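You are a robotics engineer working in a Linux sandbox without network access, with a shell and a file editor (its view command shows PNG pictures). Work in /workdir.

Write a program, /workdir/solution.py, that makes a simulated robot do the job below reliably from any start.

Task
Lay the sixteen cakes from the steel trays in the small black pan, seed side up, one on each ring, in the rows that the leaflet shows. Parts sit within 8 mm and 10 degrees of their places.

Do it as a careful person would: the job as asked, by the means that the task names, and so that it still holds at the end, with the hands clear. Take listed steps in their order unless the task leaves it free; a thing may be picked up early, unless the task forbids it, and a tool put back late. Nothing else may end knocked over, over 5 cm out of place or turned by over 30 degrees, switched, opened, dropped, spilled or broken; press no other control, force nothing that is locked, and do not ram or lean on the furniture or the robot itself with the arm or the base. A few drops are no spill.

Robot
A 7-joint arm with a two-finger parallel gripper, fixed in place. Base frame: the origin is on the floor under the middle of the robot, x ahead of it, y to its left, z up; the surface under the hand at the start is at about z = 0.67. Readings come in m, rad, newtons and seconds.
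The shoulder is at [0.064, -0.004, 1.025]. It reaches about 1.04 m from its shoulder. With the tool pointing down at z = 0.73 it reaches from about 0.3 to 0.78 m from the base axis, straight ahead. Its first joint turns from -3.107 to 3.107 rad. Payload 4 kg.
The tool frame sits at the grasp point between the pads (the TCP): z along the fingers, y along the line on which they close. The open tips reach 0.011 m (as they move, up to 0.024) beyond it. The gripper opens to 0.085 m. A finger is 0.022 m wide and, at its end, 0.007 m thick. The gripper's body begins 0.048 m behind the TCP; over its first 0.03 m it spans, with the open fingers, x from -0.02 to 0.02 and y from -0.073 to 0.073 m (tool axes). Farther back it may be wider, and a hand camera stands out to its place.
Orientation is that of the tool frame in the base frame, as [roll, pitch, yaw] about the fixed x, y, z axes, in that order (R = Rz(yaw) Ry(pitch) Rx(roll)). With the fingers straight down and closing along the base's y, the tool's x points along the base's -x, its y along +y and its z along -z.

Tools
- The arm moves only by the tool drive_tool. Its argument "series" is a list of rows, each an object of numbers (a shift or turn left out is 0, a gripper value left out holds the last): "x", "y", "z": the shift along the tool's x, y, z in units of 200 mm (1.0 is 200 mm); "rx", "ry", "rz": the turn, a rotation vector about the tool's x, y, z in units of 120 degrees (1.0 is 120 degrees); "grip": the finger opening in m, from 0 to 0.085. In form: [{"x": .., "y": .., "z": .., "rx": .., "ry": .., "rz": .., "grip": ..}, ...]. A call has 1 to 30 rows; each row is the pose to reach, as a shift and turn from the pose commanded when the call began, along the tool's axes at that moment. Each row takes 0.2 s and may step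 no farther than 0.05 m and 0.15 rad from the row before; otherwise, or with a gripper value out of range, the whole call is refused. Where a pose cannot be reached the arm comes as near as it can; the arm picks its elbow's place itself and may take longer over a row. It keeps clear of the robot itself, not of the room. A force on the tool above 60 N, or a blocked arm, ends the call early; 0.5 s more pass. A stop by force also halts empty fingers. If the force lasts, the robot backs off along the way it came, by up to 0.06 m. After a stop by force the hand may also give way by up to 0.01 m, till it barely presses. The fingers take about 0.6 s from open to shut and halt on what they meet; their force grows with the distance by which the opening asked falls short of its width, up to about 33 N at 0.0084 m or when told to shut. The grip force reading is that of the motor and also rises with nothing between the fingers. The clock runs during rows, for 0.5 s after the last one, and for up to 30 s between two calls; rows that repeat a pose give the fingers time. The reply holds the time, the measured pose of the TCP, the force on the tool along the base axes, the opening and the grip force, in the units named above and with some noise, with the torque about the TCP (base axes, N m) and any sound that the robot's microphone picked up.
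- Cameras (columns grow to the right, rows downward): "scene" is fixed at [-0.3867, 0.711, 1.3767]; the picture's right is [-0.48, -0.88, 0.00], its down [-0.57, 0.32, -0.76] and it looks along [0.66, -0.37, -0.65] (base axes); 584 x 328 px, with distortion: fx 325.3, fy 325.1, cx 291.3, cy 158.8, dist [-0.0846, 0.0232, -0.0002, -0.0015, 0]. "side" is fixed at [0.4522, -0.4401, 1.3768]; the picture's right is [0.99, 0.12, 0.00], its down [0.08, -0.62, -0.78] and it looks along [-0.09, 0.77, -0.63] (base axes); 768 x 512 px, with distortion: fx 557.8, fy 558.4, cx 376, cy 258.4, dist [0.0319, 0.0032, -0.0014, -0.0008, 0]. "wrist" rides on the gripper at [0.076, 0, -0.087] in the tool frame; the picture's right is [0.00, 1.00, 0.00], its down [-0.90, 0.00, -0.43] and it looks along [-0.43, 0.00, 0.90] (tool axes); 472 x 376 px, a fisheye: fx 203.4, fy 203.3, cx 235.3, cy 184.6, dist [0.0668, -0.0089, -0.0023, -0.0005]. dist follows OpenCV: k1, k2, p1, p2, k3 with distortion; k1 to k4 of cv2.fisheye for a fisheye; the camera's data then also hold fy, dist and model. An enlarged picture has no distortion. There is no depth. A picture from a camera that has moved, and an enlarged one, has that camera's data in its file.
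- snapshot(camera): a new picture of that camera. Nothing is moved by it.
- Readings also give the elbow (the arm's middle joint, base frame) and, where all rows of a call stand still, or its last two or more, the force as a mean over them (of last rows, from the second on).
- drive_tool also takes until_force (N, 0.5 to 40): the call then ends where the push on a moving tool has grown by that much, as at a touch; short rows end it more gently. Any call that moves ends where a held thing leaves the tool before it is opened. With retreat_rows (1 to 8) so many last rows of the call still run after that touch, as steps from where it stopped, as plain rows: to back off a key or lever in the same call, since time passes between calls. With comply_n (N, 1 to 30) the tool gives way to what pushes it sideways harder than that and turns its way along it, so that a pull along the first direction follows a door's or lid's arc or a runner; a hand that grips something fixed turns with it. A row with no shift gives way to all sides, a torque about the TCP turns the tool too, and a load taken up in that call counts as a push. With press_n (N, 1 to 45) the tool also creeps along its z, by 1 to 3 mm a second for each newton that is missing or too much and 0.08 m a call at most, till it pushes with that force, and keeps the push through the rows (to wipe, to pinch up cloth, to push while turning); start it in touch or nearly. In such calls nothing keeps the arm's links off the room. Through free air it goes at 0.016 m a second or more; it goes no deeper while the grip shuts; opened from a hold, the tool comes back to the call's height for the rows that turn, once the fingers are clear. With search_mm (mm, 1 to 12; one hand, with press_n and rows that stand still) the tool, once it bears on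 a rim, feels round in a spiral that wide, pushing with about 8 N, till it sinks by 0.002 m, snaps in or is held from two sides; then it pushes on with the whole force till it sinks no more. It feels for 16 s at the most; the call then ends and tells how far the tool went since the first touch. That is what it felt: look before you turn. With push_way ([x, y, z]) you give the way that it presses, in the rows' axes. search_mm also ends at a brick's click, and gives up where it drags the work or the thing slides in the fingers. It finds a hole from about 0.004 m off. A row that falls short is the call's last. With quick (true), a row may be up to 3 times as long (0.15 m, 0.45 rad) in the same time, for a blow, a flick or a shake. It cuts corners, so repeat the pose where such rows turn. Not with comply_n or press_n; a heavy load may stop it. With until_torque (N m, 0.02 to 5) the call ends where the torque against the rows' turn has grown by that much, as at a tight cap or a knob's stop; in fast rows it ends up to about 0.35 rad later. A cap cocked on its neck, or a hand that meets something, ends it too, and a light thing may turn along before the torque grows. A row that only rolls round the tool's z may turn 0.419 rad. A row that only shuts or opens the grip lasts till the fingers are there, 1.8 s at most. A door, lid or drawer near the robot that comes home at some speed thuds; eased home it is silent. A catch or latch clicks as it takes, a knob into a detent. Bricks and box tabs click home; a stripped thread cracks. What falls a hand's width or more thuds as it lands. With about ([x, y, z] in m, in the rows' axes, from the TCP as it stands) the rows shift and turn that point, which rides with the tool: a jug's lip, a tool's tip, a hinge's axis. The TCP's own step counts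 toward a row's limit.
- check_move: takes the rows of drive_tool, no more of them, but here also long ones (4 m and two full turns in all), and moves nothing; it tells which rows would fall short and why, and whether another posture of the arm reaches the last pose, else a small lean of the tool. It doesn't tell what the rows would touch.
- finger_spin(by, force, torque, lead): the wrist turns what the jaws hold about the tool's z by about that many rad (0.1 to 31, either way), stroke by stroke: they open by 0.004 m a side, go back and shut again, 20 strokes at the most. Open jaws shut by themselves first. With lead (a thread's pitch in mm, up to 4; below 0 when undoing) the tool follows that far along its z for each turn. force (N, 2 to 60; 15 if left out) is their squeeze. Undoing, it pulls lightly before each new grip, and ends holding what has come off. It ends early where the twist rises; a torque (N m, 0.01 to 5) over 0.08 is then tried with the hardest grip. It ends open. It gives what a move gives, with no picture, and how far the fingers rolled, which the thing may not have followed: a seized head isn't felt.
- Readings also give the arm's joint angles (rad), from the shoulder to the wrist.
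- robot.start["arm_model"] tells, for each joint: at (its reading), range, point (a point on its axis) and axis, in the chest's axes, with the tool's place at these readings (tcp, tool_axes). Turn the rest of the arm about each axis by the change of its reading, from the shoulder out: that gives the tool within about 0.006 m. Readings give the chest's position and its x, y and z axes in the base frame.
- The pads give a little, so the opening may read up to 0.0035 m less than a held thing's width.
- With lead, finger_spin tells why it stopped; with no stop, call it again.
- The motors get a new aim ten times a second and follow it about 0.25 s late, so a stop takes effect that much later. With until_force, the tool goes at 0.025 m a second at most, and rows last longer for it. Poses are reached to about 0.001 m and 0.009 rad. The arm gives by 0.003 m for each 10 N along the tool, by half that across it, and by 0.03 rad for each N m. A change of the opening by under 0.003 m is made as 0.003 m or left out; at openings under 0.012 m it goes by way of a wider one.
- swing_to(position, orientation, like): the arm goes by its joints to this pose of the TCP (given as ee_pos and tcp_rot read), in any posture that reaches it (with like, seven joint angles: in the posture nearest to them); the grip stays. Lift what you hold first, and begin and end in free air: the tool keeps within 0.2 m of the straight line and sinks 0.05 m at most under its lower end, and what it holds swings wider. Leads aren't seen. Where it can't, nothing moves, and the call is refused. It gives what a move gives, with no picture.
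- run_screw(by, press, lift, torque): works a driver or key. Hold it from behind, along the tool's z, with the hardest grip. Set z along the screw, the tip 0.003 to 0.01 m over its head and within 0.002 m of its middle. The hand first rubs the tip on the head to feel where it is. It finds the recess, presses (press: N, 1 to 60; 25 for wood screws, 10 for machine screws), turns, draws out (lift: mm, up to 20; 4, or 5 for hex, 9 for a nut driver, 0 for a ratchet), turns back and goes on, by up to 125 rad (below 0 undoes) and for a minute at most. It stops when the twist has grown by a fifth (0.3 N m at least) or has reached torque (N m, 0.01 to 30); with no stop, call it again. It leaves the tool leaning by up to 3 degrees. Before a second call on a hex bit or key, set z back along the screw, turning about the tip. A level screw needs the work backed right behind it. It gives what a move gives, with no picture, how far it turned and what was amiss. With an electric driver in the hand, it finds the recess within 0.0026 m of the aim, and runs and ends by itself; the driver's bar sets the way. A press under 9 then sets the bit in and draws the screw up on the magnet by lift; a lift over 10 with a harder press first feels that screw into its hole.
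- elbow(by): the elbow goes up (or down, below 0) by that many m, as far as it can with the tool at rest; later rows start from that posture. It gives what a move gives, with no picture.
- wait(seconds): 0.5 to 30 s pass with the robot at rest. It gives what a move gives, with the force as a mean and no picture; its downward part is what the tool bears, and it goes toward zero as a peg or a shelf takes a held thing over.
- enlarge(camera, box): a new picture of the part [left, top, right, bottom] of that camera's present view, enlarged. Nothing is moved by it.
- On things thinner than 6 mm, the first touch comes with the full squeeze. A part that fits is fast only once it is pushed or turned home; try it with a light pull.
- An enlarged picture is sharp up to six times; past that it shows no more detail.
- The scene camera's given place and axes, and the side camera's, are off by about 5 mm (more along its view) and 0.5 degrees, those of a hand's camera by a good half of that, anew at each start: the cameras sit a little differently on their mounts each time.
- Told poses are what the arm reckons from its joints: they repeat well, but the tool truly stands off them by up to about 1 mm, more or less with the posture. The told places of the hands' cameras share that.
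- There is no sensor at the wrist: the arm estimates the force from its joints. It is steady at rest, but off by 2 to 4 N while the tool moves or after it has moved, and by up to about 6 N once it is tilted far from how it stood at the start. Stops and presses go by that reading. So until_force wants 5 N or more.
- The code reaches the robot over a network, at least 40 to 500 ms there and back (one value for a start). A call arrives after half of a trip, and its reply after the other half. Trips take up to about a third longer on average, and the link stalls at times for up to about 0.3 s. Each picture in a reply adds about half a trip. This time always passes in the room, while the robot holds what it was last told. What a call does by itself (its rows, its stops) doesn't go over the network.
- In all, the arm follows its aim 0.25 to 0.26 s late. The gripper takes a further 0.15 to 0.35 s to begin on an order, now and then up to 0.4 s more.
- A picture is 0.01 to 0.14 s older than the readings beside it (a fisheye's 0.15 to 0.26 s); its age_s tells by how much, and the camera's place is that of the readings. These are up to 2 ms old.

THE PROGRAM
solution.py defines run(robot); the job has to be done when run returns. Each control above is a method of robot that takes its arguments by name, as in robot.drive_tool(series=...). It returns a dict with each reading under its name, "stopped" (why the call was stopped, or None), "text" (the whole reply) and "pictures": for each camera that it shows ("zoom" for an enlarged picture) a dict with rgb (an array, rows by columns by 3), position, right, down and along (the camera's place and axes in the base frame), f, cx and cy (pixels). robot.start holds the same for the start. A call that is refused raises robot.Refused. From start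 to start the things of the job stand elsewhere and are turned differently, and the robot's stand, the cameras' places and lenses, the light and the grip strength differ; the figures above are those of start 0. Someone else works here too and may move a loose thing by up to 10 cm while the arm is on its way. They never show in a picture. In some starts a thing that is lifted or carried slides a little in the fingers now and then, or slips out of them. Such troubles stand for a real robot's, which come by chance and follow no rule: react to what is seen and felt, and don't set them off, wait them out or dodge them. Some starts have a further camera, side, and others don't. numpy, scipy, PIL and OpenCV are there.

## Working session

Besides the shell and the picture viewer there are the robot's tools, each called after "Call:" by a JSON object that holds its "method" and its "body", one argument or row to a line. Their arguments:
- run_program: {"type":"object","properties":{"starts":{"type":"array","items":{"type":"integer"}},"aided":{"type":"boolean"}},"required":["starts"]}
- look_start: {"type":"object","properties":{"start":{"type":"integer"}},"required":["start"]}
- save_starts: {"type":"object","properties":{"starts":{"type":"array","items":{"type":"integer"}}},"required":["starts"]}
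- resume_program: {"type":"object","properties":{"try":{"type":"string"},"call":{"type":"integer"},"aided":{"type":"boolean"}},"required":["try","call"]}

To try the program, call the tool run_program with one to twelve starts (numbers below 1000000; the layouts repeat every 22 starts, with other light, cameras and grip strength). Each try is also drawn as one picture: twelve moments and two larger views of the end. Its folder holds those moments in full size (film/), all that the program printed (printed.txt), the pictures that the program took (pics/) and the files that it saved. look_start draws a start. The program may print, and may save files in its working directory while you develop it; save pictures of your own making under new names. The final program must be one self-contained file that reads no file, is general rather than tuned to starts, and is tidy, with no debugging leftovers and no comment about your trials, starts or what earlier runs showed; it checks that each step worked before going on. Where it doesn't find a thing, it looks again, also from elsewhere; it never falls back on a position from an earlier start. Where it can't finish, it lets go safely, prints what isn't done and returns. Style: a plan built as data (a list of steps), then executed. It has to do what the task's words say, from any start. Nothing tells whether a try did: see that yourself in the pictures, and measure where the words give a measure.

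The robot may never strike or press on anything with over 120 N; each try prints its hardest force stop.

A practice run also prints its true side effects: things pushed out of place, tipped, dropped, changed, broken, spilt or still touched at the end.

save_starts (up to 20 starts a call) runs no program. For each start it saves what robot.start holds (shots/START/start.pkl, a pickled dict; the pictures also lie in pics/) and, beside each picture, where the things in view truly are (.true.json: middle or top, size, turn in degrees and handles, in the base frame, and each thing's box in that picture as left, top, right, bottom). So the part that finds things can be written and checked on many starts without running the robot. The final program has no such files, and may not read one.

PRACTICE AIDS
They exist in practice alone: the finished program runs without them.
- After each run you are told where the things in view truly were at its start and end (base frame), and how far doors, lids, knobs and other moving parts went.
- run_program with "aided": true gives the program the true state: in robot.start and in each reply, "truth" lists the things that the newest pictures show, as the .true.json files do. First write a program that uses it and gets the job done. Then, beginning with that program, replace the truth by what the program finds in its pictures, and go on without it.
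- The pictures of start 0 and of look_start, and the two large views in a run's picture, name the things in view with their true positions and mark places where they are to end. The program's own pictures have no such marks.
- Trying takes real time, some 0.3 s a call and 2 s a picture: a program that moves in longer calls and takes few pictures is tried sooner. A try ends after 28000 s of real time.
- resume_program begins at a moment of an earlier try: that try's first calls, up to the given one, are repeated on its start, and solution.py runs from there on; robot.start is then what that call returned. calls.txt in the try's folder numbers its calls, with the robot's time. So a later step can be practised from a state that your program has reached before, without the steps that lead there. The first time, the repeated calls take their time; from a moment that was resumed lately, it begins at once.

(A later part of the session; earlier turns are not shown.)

View /workdir/v/ov_side_0.png

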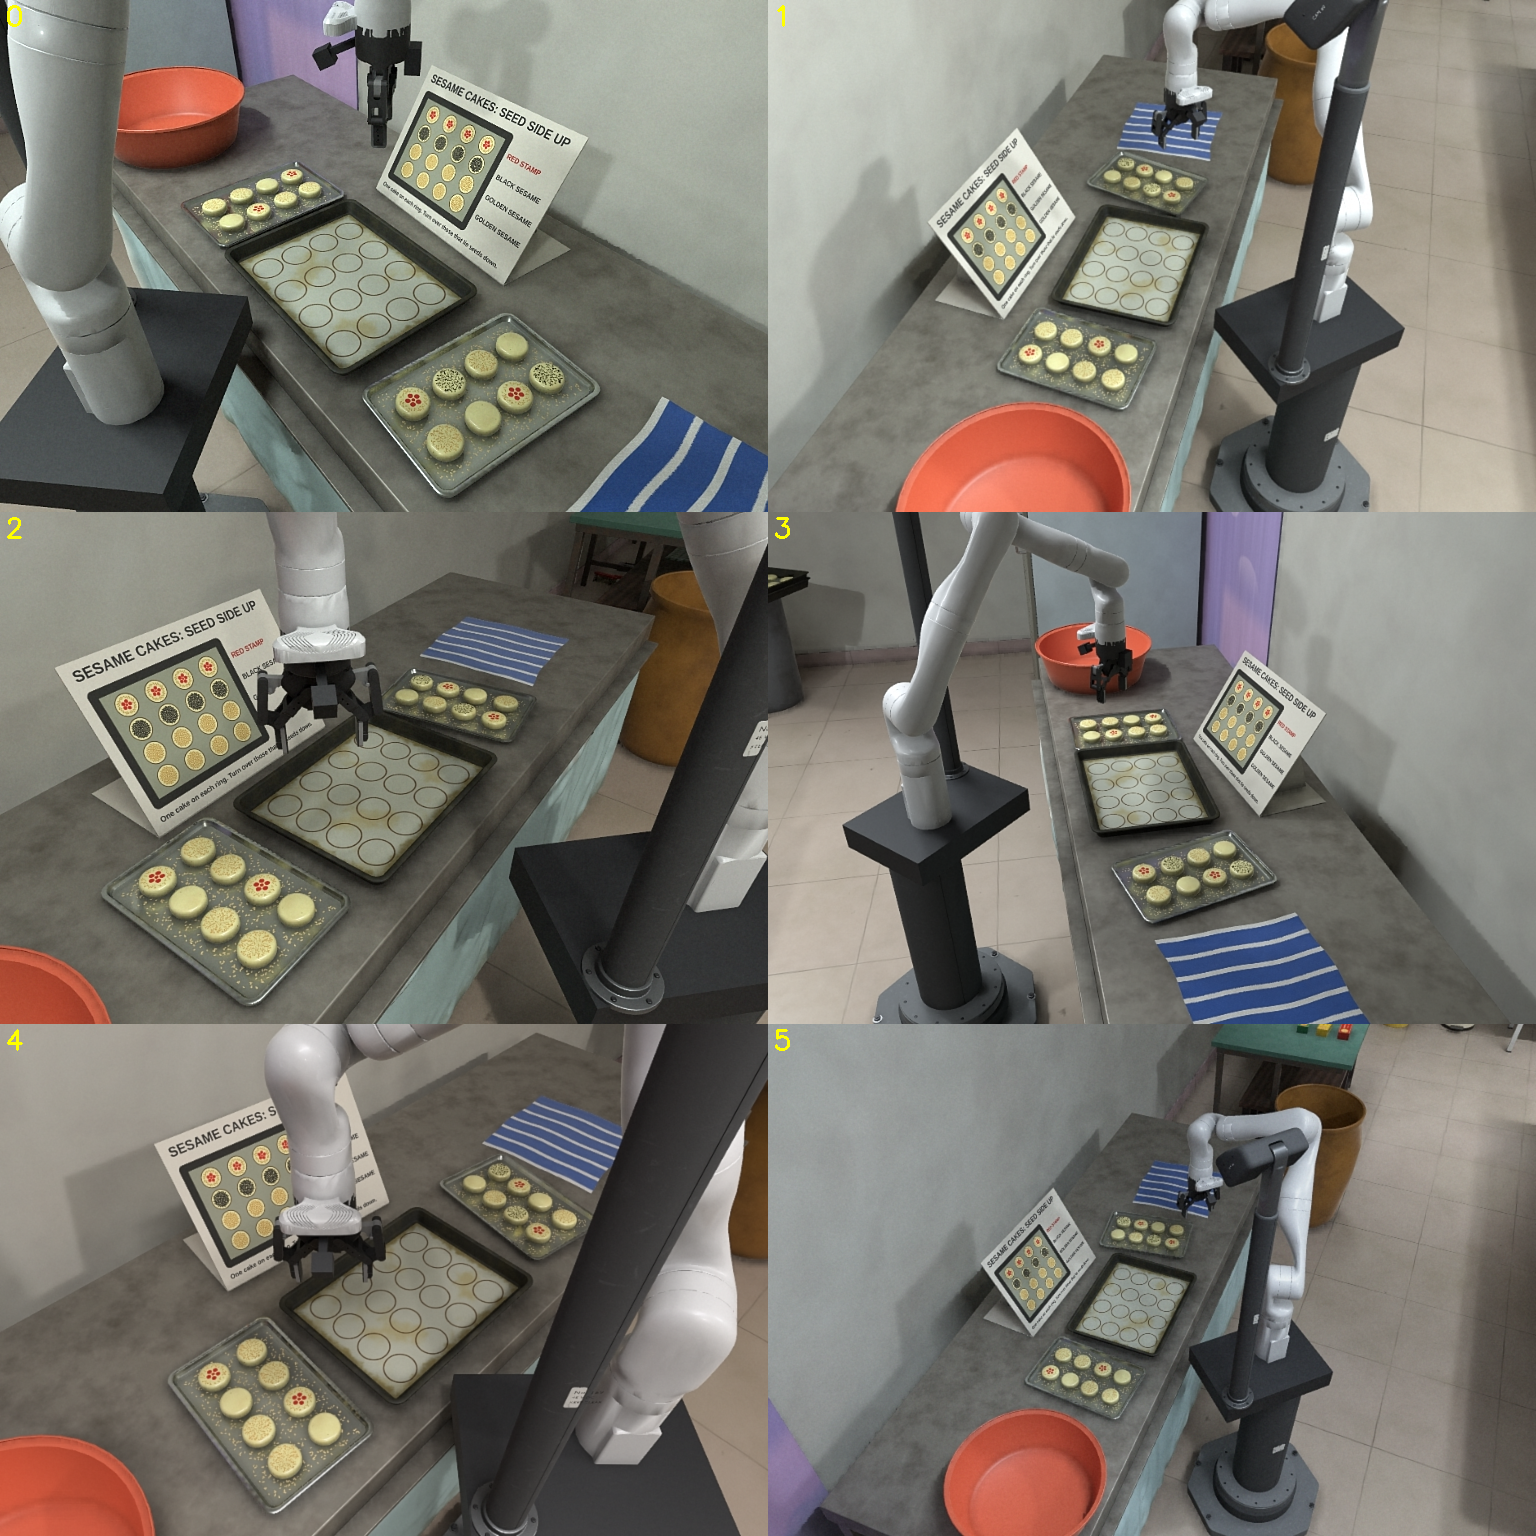

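View /workdir/v/ov_side_1.png

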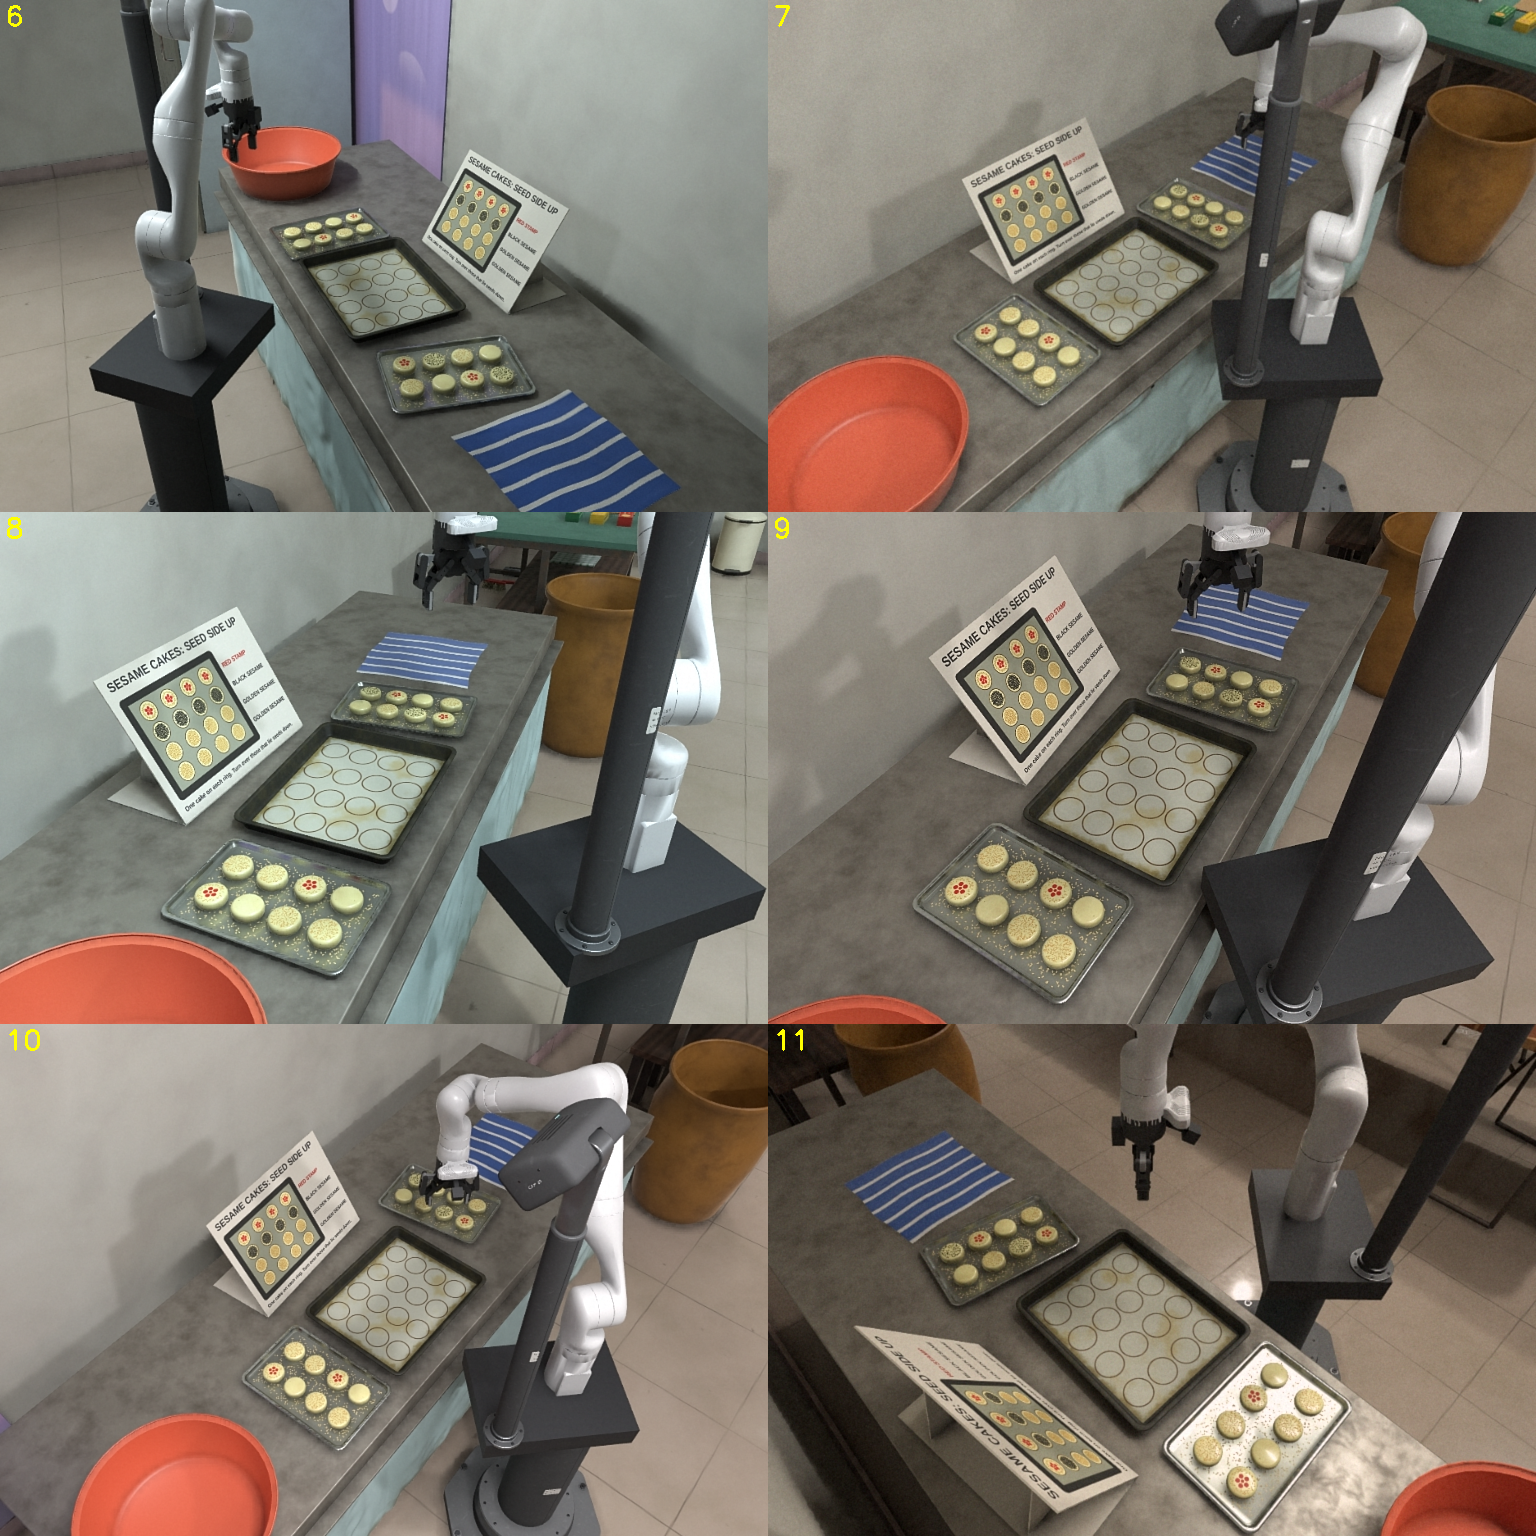

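View /workdir/v/ov_side_2.png

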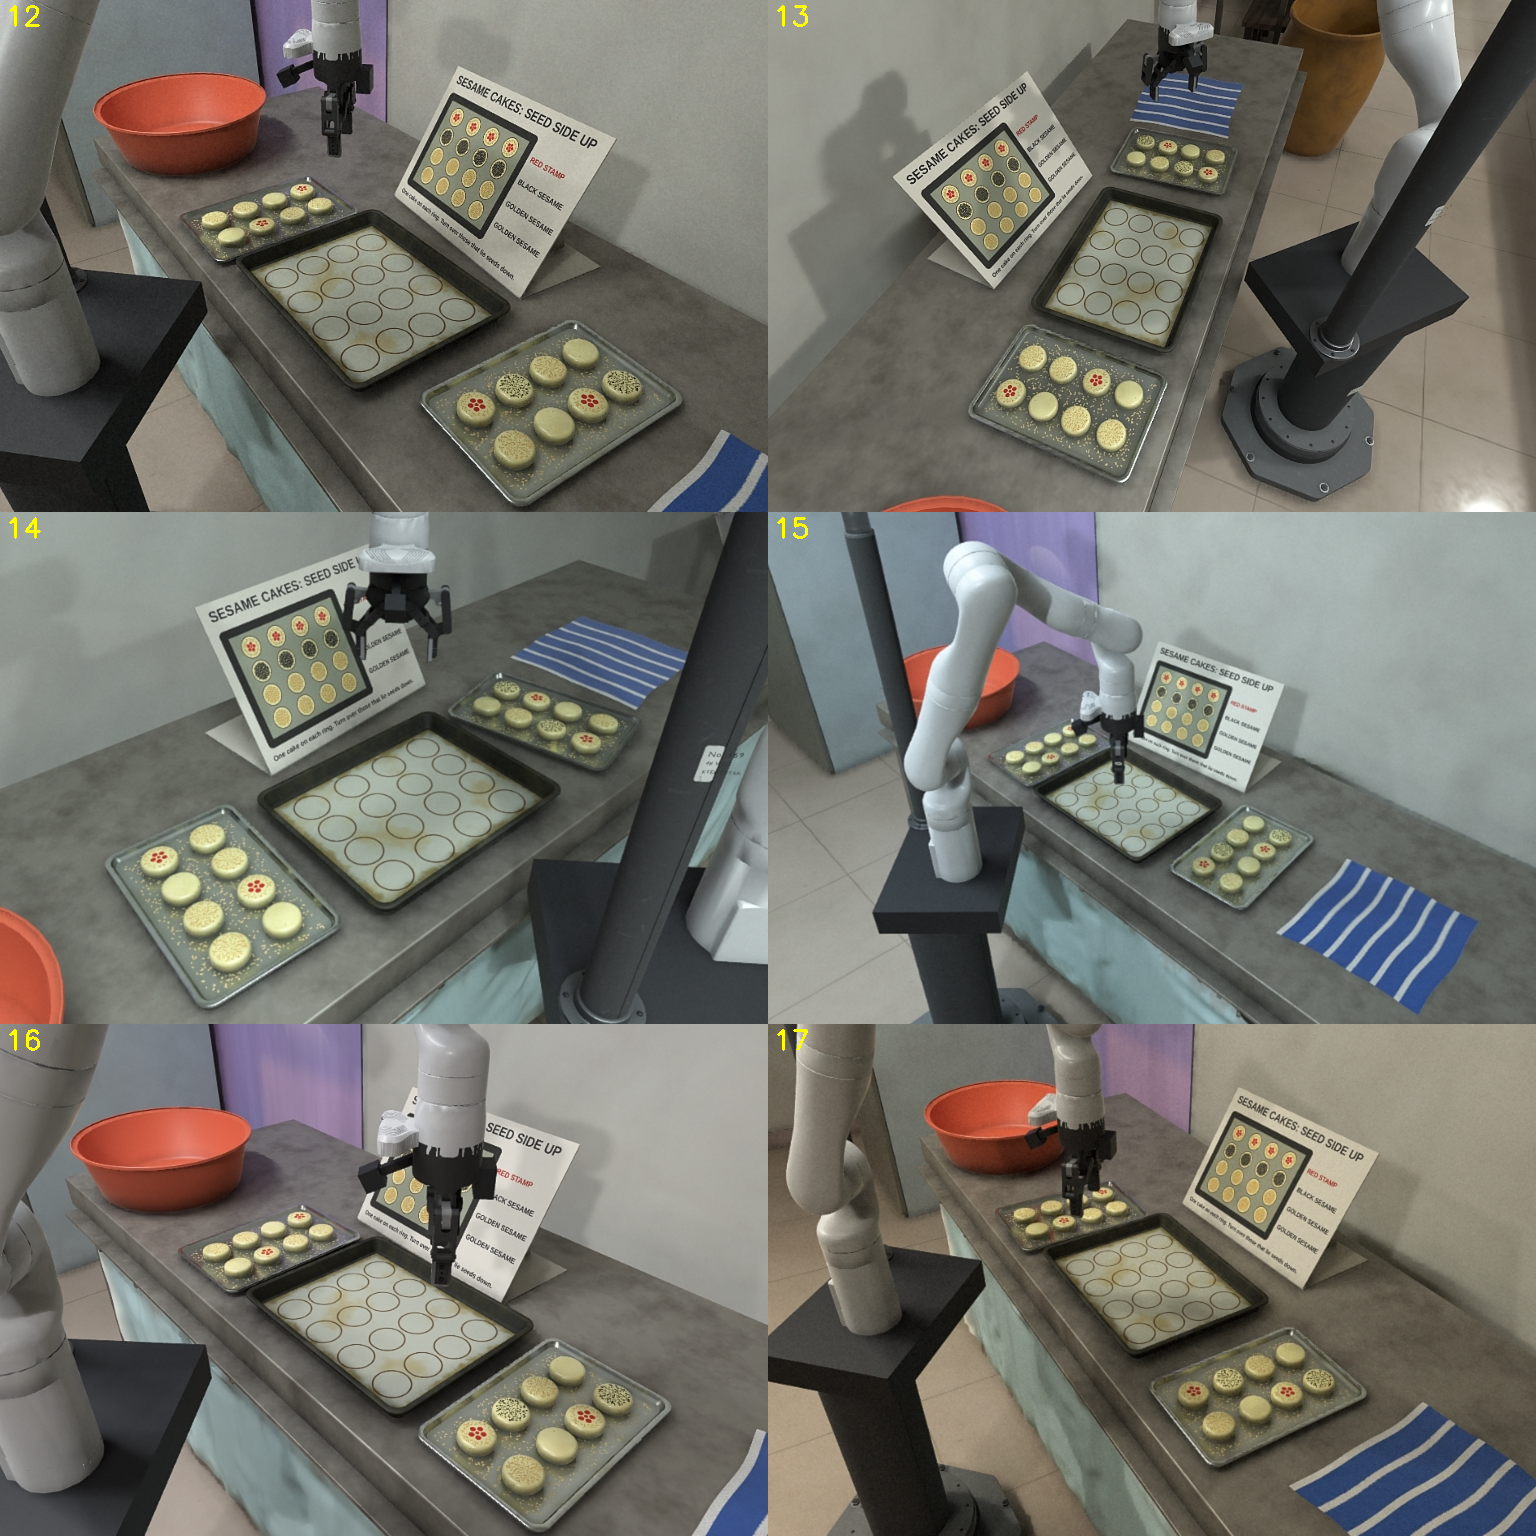

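View /workdir/v/ov_side_3.png

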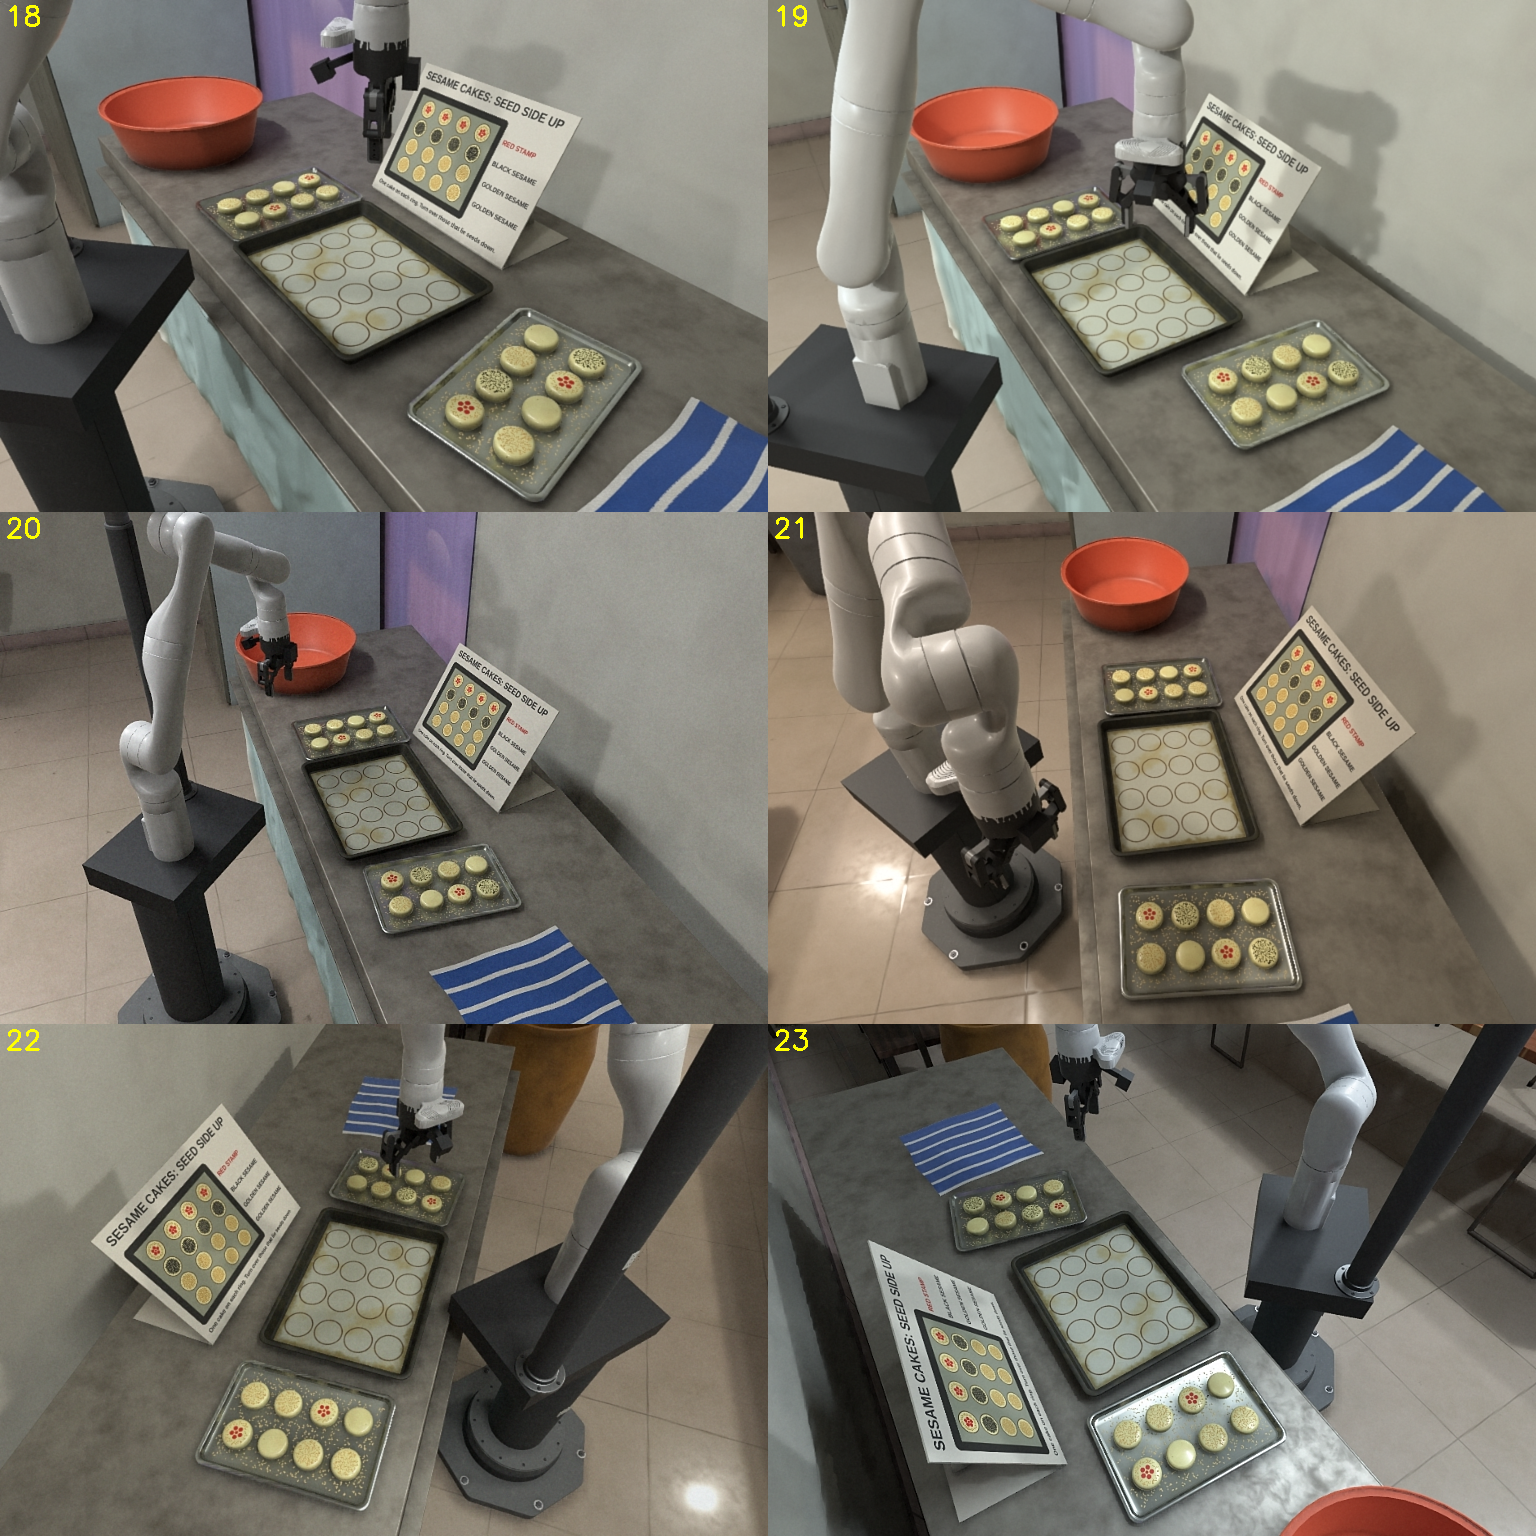

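View /workdir/v/ov_scene_0.png

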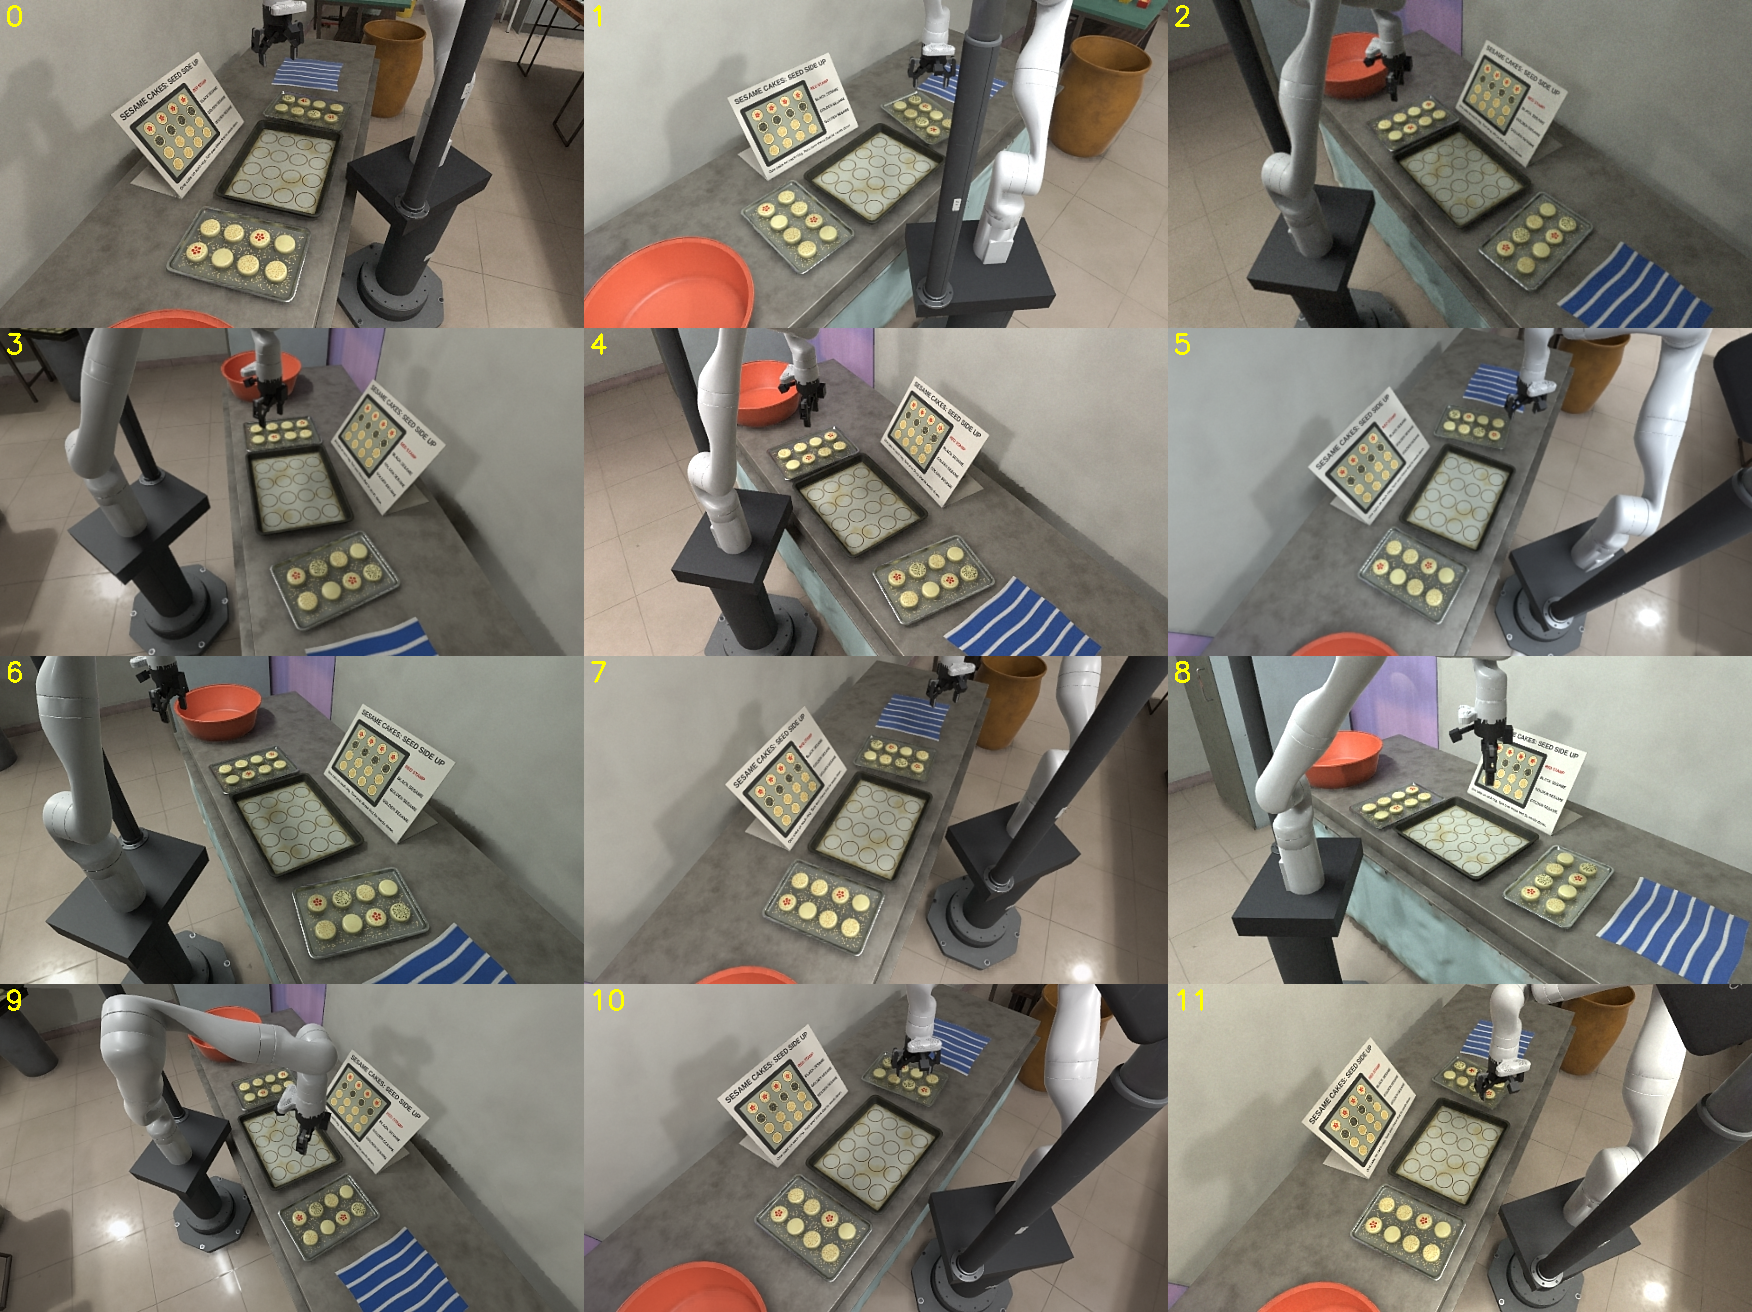

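View /workdir/v/ov_wrist_0.png

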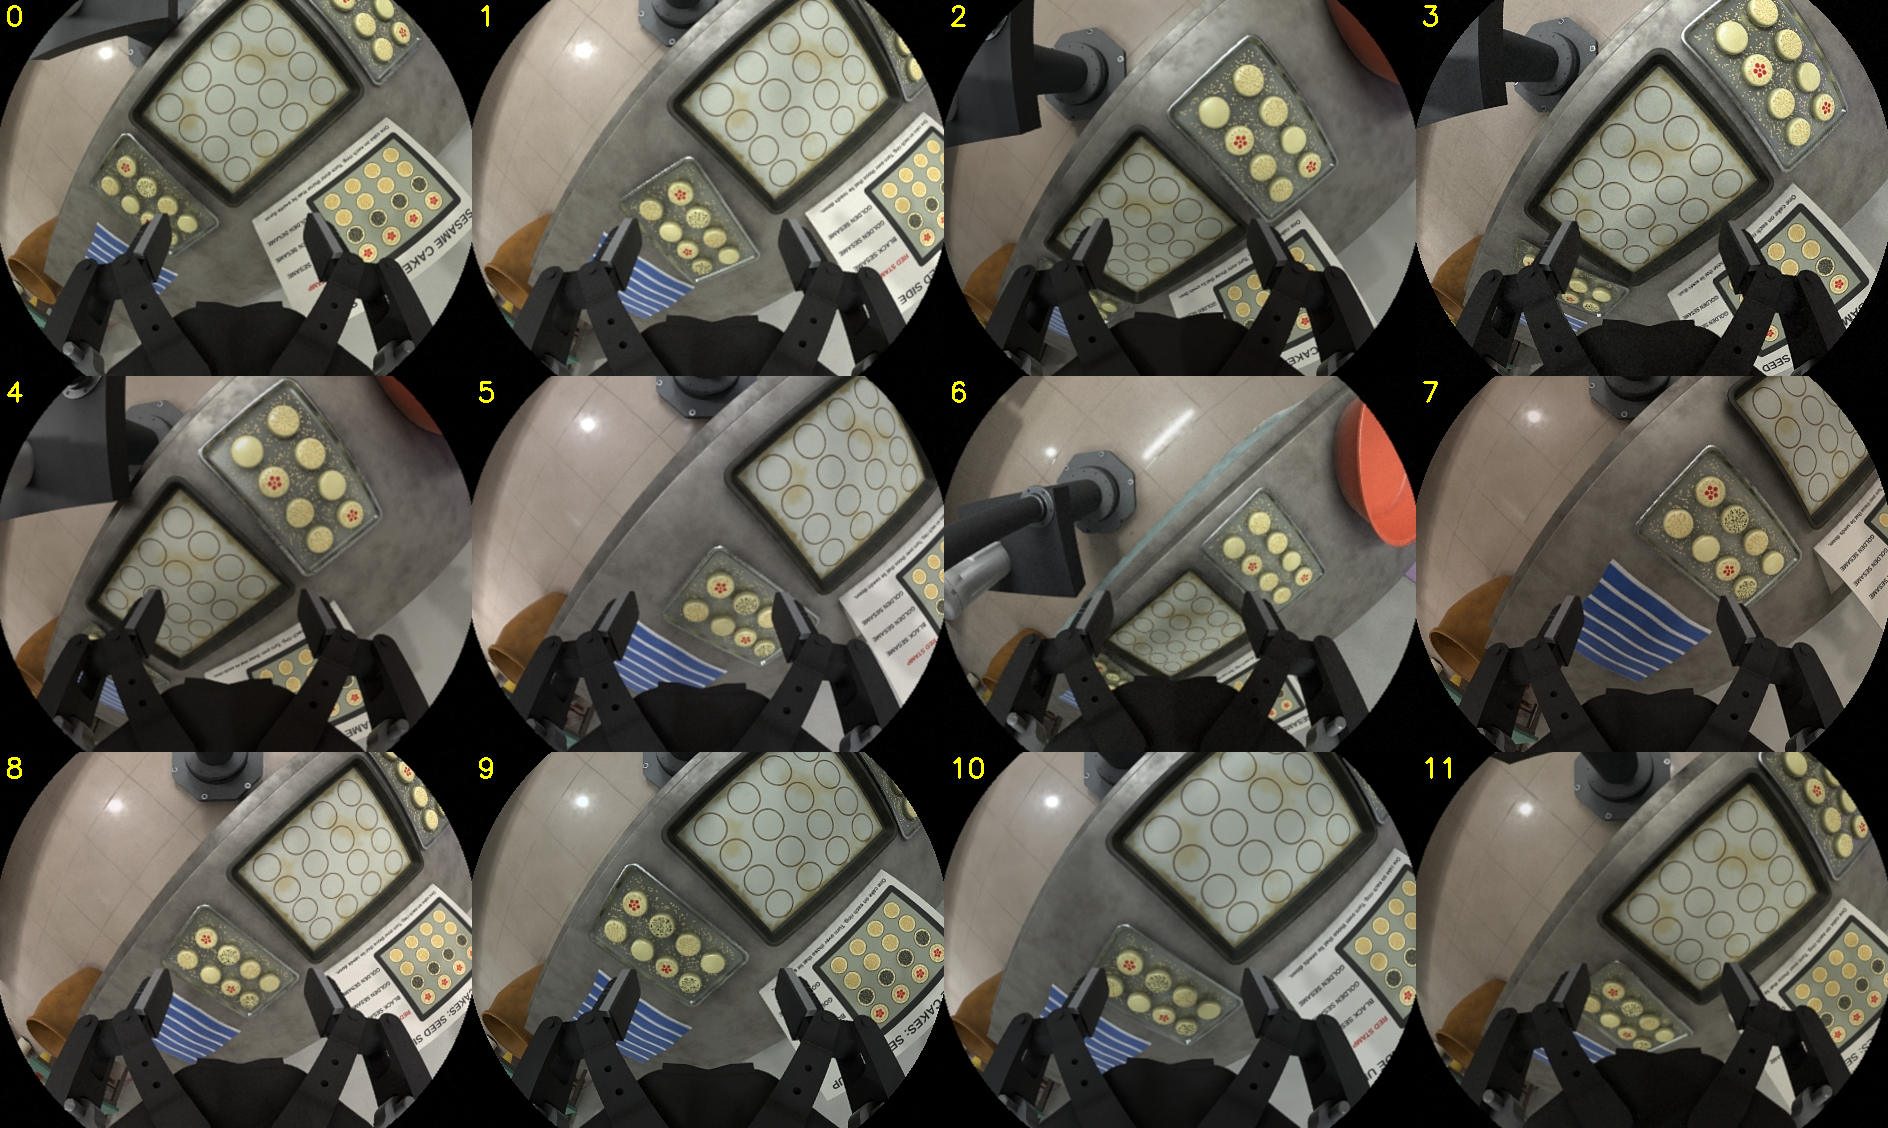

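Call:
{"method": "look_start", "body": {
  "start": 19
}}

```text
clock: 0.0
ee_pos: [0.2465, -0.3881, 1.0019]
tcp_rot: [3.141, 0.0, -3.14]
ft_force: [0.0, 0.0, 0.0]
moment: [0.0, 0.0, 0.0]
opening: 0.0851
grasp_force: 0.1
joint angles: [-1.107, 0.33, 0.026, 1.602, -0.009, 1.21, -2.007]
elbow: [0.1161, -0.1239, 1.4229]
chest position: [0.0, -0.0001, 1.0248]
chest axes: [[1.0, 0.0, 0.0], [0.0, 1.0, 0.0], [0.0, 0.0, 1.0]]
pictures: runs/003_start19/pics/000_scene.png, runs/003_start19/pics/000_wrist.png, runs/003_start19/pics/000_side.png
```

```bash
cd /workdir; cat > dev/geo.py <<'E'
import pickle, json, numpy as np, cv2, glob
def project(p,P):
    P=np.asarray(P,float); d=P-p['position']
    x=d@p['right']; y=d@p['down']; z=d@p['along']
    fy=p.get('fy',p['f']); m=p.get('model')
    if m=='fisheye':
        r=np.hypot(x,y); th=np.arctan2(r,z); k=p['dist']; t2=th*th
        td=th*(1+t2*(k[0]+t2*(k[1]+t2*(k[2]+t2*k[3])))); s=td/np.maximum(r,1e-9)
        a,b=x*s,y*s
    else:
        a,b=x/z,y/z
        if m=='radial':
            k1,k2,p1,p2,k3=p['dist']; r2=a*a+b*b; g=1+r2*(k1+r2*(k2+r2*k3))
            a,b=a*g+2*p1*a*b+p2*(r2+2*a*a), b*g+p1*(r2+2*b*b)+2*p2*a*b
    return np.stack([p['f']*a+p['cx'],fy*b+p['cy']],-1)
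def top(p,c,half,res,z):
    n=int(2*half/res); g=(np.arange(n)-(n-1)/2)*res
    X,Y=np.meshgrid(c[0]+g,c[1]-g)
    uv=project(p,np.stack([X,Y,X*0+z],-1)).astype(np.float32)
    return cv2.remap(p['rgb'],uv[...,0],uv[...,1],cv2.INTER_CUBIC)
def truth(s):
    th={}
    for f in glob.glob(f'/workdir/shots/{s}/pics/*.true.json'):
        for t in json.load(open(f))['things']: th[tuple(t['centre'])]=t
    return list(th.values())
def start(s): return pickle.load(open(f'/workdir/shots/{s}/start.pkl','rb'))
if __name__=='__main__':
    d=start(0)
    cv2.imwrite('v/top0.png',top(d['pictures']['side'],(0.32,0.35),0.55,0.001,0.673)[:,:,::-1])
    for s in range(22):
        c=np.array([t['centre'][:2] for t in truth(s)])
        r=np.hypot(c[:,0]-0.06,c[:,1]); a=np.degrees(np.arctan2(c[:,1],c[:,0]-0.06))
        f=[i for i,t in enumerate(truth(s)) if t['tilt']>90]
        u,sv,vt=np.linalg.svd(c-c.mean(0))
        n=vt[1]*np.sign(vt[1]@c.mean(0))
        w=start(s)['pictures']['wrist']
        print(s,r.min().round(3),r.max().round(3),a.min().round(),a.max().round(),r[f].round(2),np.degrees(np.arctan2(n[1],n[0])).round(),(n@c.mean(0)).round(3),w['f'],w['cx'],w['cy'])
E
python3 dev/geo.py
```

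```text
0 0.398 0.701 2.0 98.0 [0.5  0.65 0.5  0.59] 44.0 0.474 203.4 235.3 184.6
1 0.456 0.808 -1.0 82.0 [0.46 0.61 0.69 0.78] 49.0 0.555 203.4 235.3 184.6
2 0.536 0.759 5.0 87.0 [0.55 0.7  0.64 0.7 ] 45.0 0.589 203.4 235.3 184.6
3 0.51 0.801 12.0 94.0 [0.59 0.75 0.61 0.68] 48.0 0.592 203.4 235.3 184.6
4 0.425 0.706 -7.0 92.0 [0.42 0.58 0.59 0.67] 46.0 0.475 203.4 235.3 184.6
5 0.448 0.813 -1.0 82.0 [0.45 0.6  0.72 0.76] 51.0 0.554 203.4 235.3 184.6
6 0.485 0.791 13.0 95.0 [0.58 0.74 0.57 0.69] 47.0 0.568 203.4 235.3 184.6
7 0.466 0.771 12.0 97.0 [0.56 0.72 0.57 0.65] 48.0 0.553 203.4 235.3 184.6
8 0.458 0.802 -3.0 82.0 [0.46 0.62 0.71 0.76] 48.0 0.558 203.4 235.3 184.6
9 0.423 0.702 -12.0 84.0 [0.42 0.58 0.62 0.65] 41.0 0.494 203.4 235.3 184.6
10 0.481 0.787 7.0 92.0 [0.48 0.64 0.68 0.75] 55.0 0.557 203.4 235.3 184.6
11 0.417 0.813 -1.0 84.0 [0.42 0.57 0.7  0.78] 53.0 0.525 203.4 235.3 184.6
12 0.438 0.769 1.0 89.0 [0.44 0.59 0.66 0.73] 53.0 0.524 203.4 235.3 184.6
13 0.458 0.754 8.0 99.0 [0.55 0.7  0.56 0.64] 48.0 0.529 203.4 235.3 184.6
14 0.471 0.754 3.0 93.0 [0.55 0.7  0.57 0.63] 43.0 0.539 203.4 235.3 184.6
15 0.47 0.747 1.0 86.0 [0.47 0.63 0.64 0.71] 48.0 0.547 203.4 235.3 184.6
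16 0.504 0.735 7.0 89.0 [0.52 0.68 0.6  0.69] 47.0 0.565 203.4 235.3 184.6
17 0.453 0.782 -4.0 81.0 [0.45 0.61 0.68 0.74] 46.0 0.548 203.4 235.3 184.6
18 0.442 0.779 -6.0 81.0 [0.44 0.6  0.7  0.72] 46.0 0.54 203.4 235.3 184.6
19 0.533 0.763 -76.0 6.0 [0.53 0.69 0.64 0.74] -34.0 0.592 203.4 235.3 184.6
20 0.503 0.788 12.0 90.0 [0.58 0.73 0.6  0.7 ] 45.0 0.594 203.4 235.3 184.6
21 0.518 0.765 -1.0 83.0 [0.52 0.67 0.65 0.73] 43.0 0.58 203.4 235.3 184.6
```

View /workdir/v/top0.png

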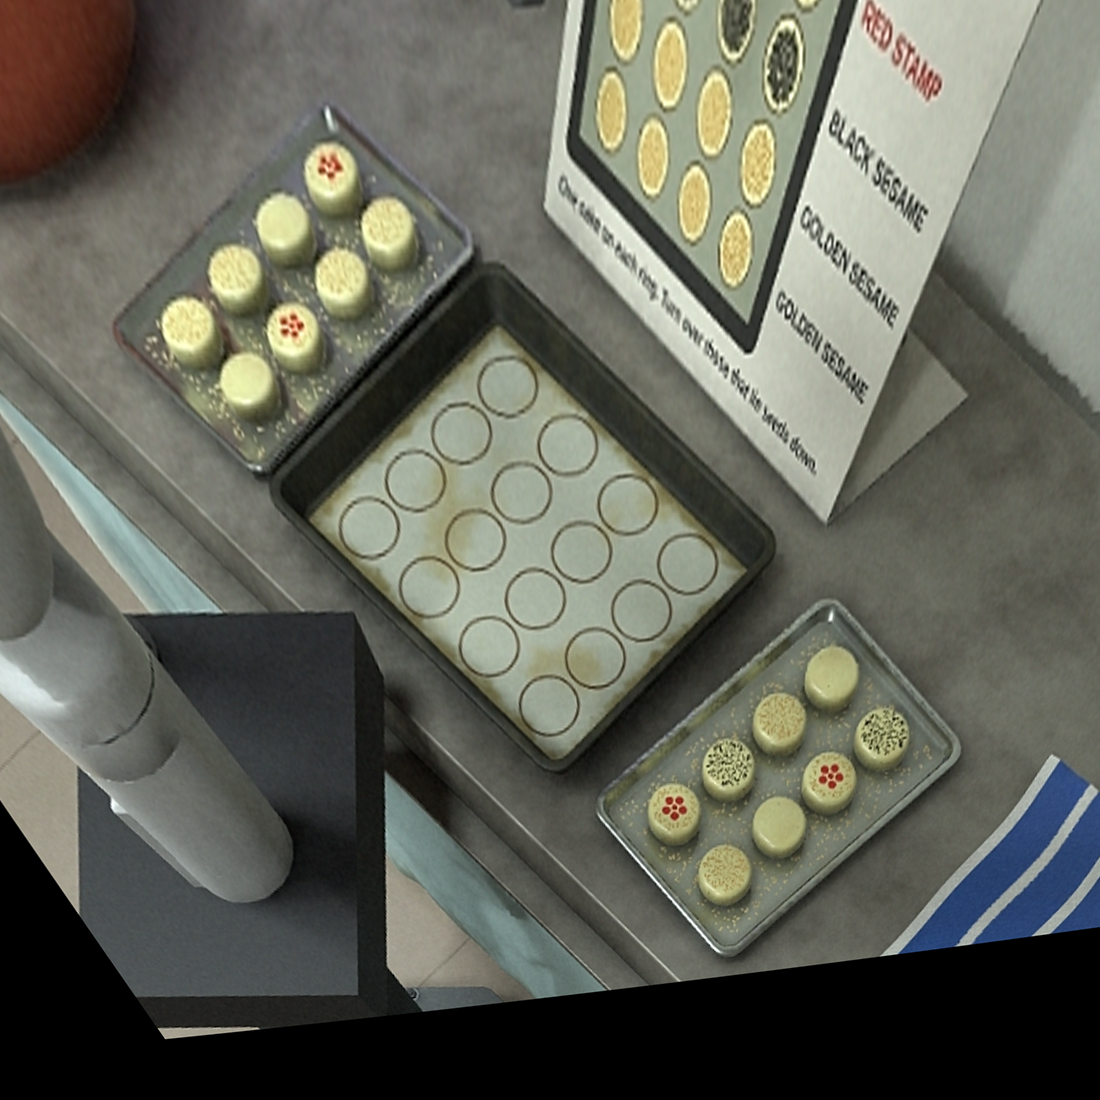

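```bash
cd /workdir; cat > dev/base.py <<'E'
import numpy as np, pickle, time, cv2
from scipy.spatial.transform import Rotation as Rot
def tool_rot(yaw, tilt=0.0):
    # camera side (tool x) points to heading yaw; tilt>0 lifts the camera (fingers point to heading)
    return Rot.from_euler('z',yaw).as_matrix()@Rot.from_euler('y',-tilt).as_matrix()@np.diag([1.,-1,-1])
class Arm:
    def __init__(s,robot):
        s.r=robot; s.last=robot.start; s.sync(); s.n=0
    def sync(s):
        s.p=np.array(s.last['ee_pos']); s.R=Rot.from_euler('xyz',s.last['tcp_rot']).as_matrix()
    def go(s,p=None,R=None,grip=None,step=0.04,turn=0.13,hold=0,**kw):
        p=s.p if p is None else np.array(p,float); R=s.R if R is None else R
        rv=Rot.from_matrix(s.R.T@R).as_rotvec()
        n=int(max(1,np.ceil(np.linalg.norm(p-s.p)/step),np.ceil(np.linalg.norm(rv)/turn)))
        poses=[(s.p+(p-s.p)*k/n,s.R@Rot.from_rotvec(rv*k/n).as_matrix()) for k in range(1,n+1)]
        poses+=[poses[-1]]*hold
        for i in range(0,len(poses),30):
            rows=[]
            for q,Q in poses[i:i+30]:
                d=s.R.T@(q-s.p)/0.2; w=Rot.from_matrix(s.R.T@Q).as_rotvec()/np.radians(120)
                row=dict(zip(('x','y','z','rx','ry','rz'),map(float,(*d,*w))))
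                if grip is not None: row['grip']=float(grip)
                rows.append(row)
            s.last=s.r.drive_tool(series=rows,**kw)
            s.p,s.R=q,Q
            if s.last['stopped']:
                print('STOP',s.last['stopped']); s.sync(); break
        return s.last
    def show(s,tag=''):
        l=s.last
        e=Rot.from_matrix(s.R.T@Rot.from_euler('xyz',l['tcp_rot']).as_matrix()).as_rotvec()
        print(tag,'t',l['clock'],'pos',l['ee_pos'],'err',np.round((np.array(l['ee_pos'])-s.p)*1e3,1),np.round(e,3),'F',l['ft_force'],'open',l['opening'],'gf',l['grasp_force'],'q',l['joint angles'])
    def save(s,name,rep=None):
        rep=s.last if rep is None else rep
        d={k:v for k,v in rep.items() if k!='pictures'}
        d['pictures']={c:dict(p) for c,p in rep['pictures'].items()}
        pickle.dump(d,open(name+'.pkl','wb'))
E
cat > dev/e1.py <<'E'
def run(robot):
    a=Arm(robot); T=robot.start['truth']
    print(type(T), T if not isinstance(T,list) else T[:2])
    r=robot.enlarge(camera='side',box=[280,0,470,170]); print(r['text']); a.save('z0',r)
    C=[np.array(c) for c in [(0.451,0.074),(0.505,0.117),(0.556,0.162),(0.501,0.014),(0.555,0.06),(0.604,0.104)]]
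    R=tool_rot(np.radians(40+180))
    t=time.time(); r=a.go([*C[0],0.85],R); print(time.time()-t, r['text'], list(r['pictures']), list(r)); a.show()
    r=robot.snapshot(camera='wrist'); print(r['text']); a.save('w1',r)
    r=robot.enlarge(camera='wrist',box=[136,60,336,260]); print(r['text']); a.save('z1',r)
    for i,(c,w) in enumerate(zip(C,[0.054,0.053,0.052,0.051,0.050,0.048])):
        a.go([*c,0.75],R,grip=0.066); a.show('above')
        if i==0:
            r=robot.snapshot(camera='wrist'); a.save('w2',r)
            r=robot.enlarge(camera='wrist',box=[136,100,336,300]); a.save('z2',r)
        a.go([*c,0.698],R,step=0.02); a.show('down')
        a.go(grip=0.058,hold=1); a.show('pre')
        a.go(grip=w,hold=3); a.show('grip %.4f'%w)
        if i==0: print(a.last['text'])
        a.go([*c,0.73],step=0.01,hold=2); a.show('lift')
        r=robot.snapshot(camera='wrist'); a.save('h%d'%i,r)
        print([t for t in r['truth'] if np.linalg.norm(np.array(t['centre'][:2])-c)<0.02])
        if i==3:
            r=robot.enlarge(camera='side',box=[380,340,510,470]); a.save('z3',r)
        a.go([*c,0.6985],step=0.01); a.show('down')
        a.go(grip=0.066,hold=1)
        a.go([*c,0.75])
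E
cat dev/base.py dev/e1.py > solution.py
```

```text
(no output)
```

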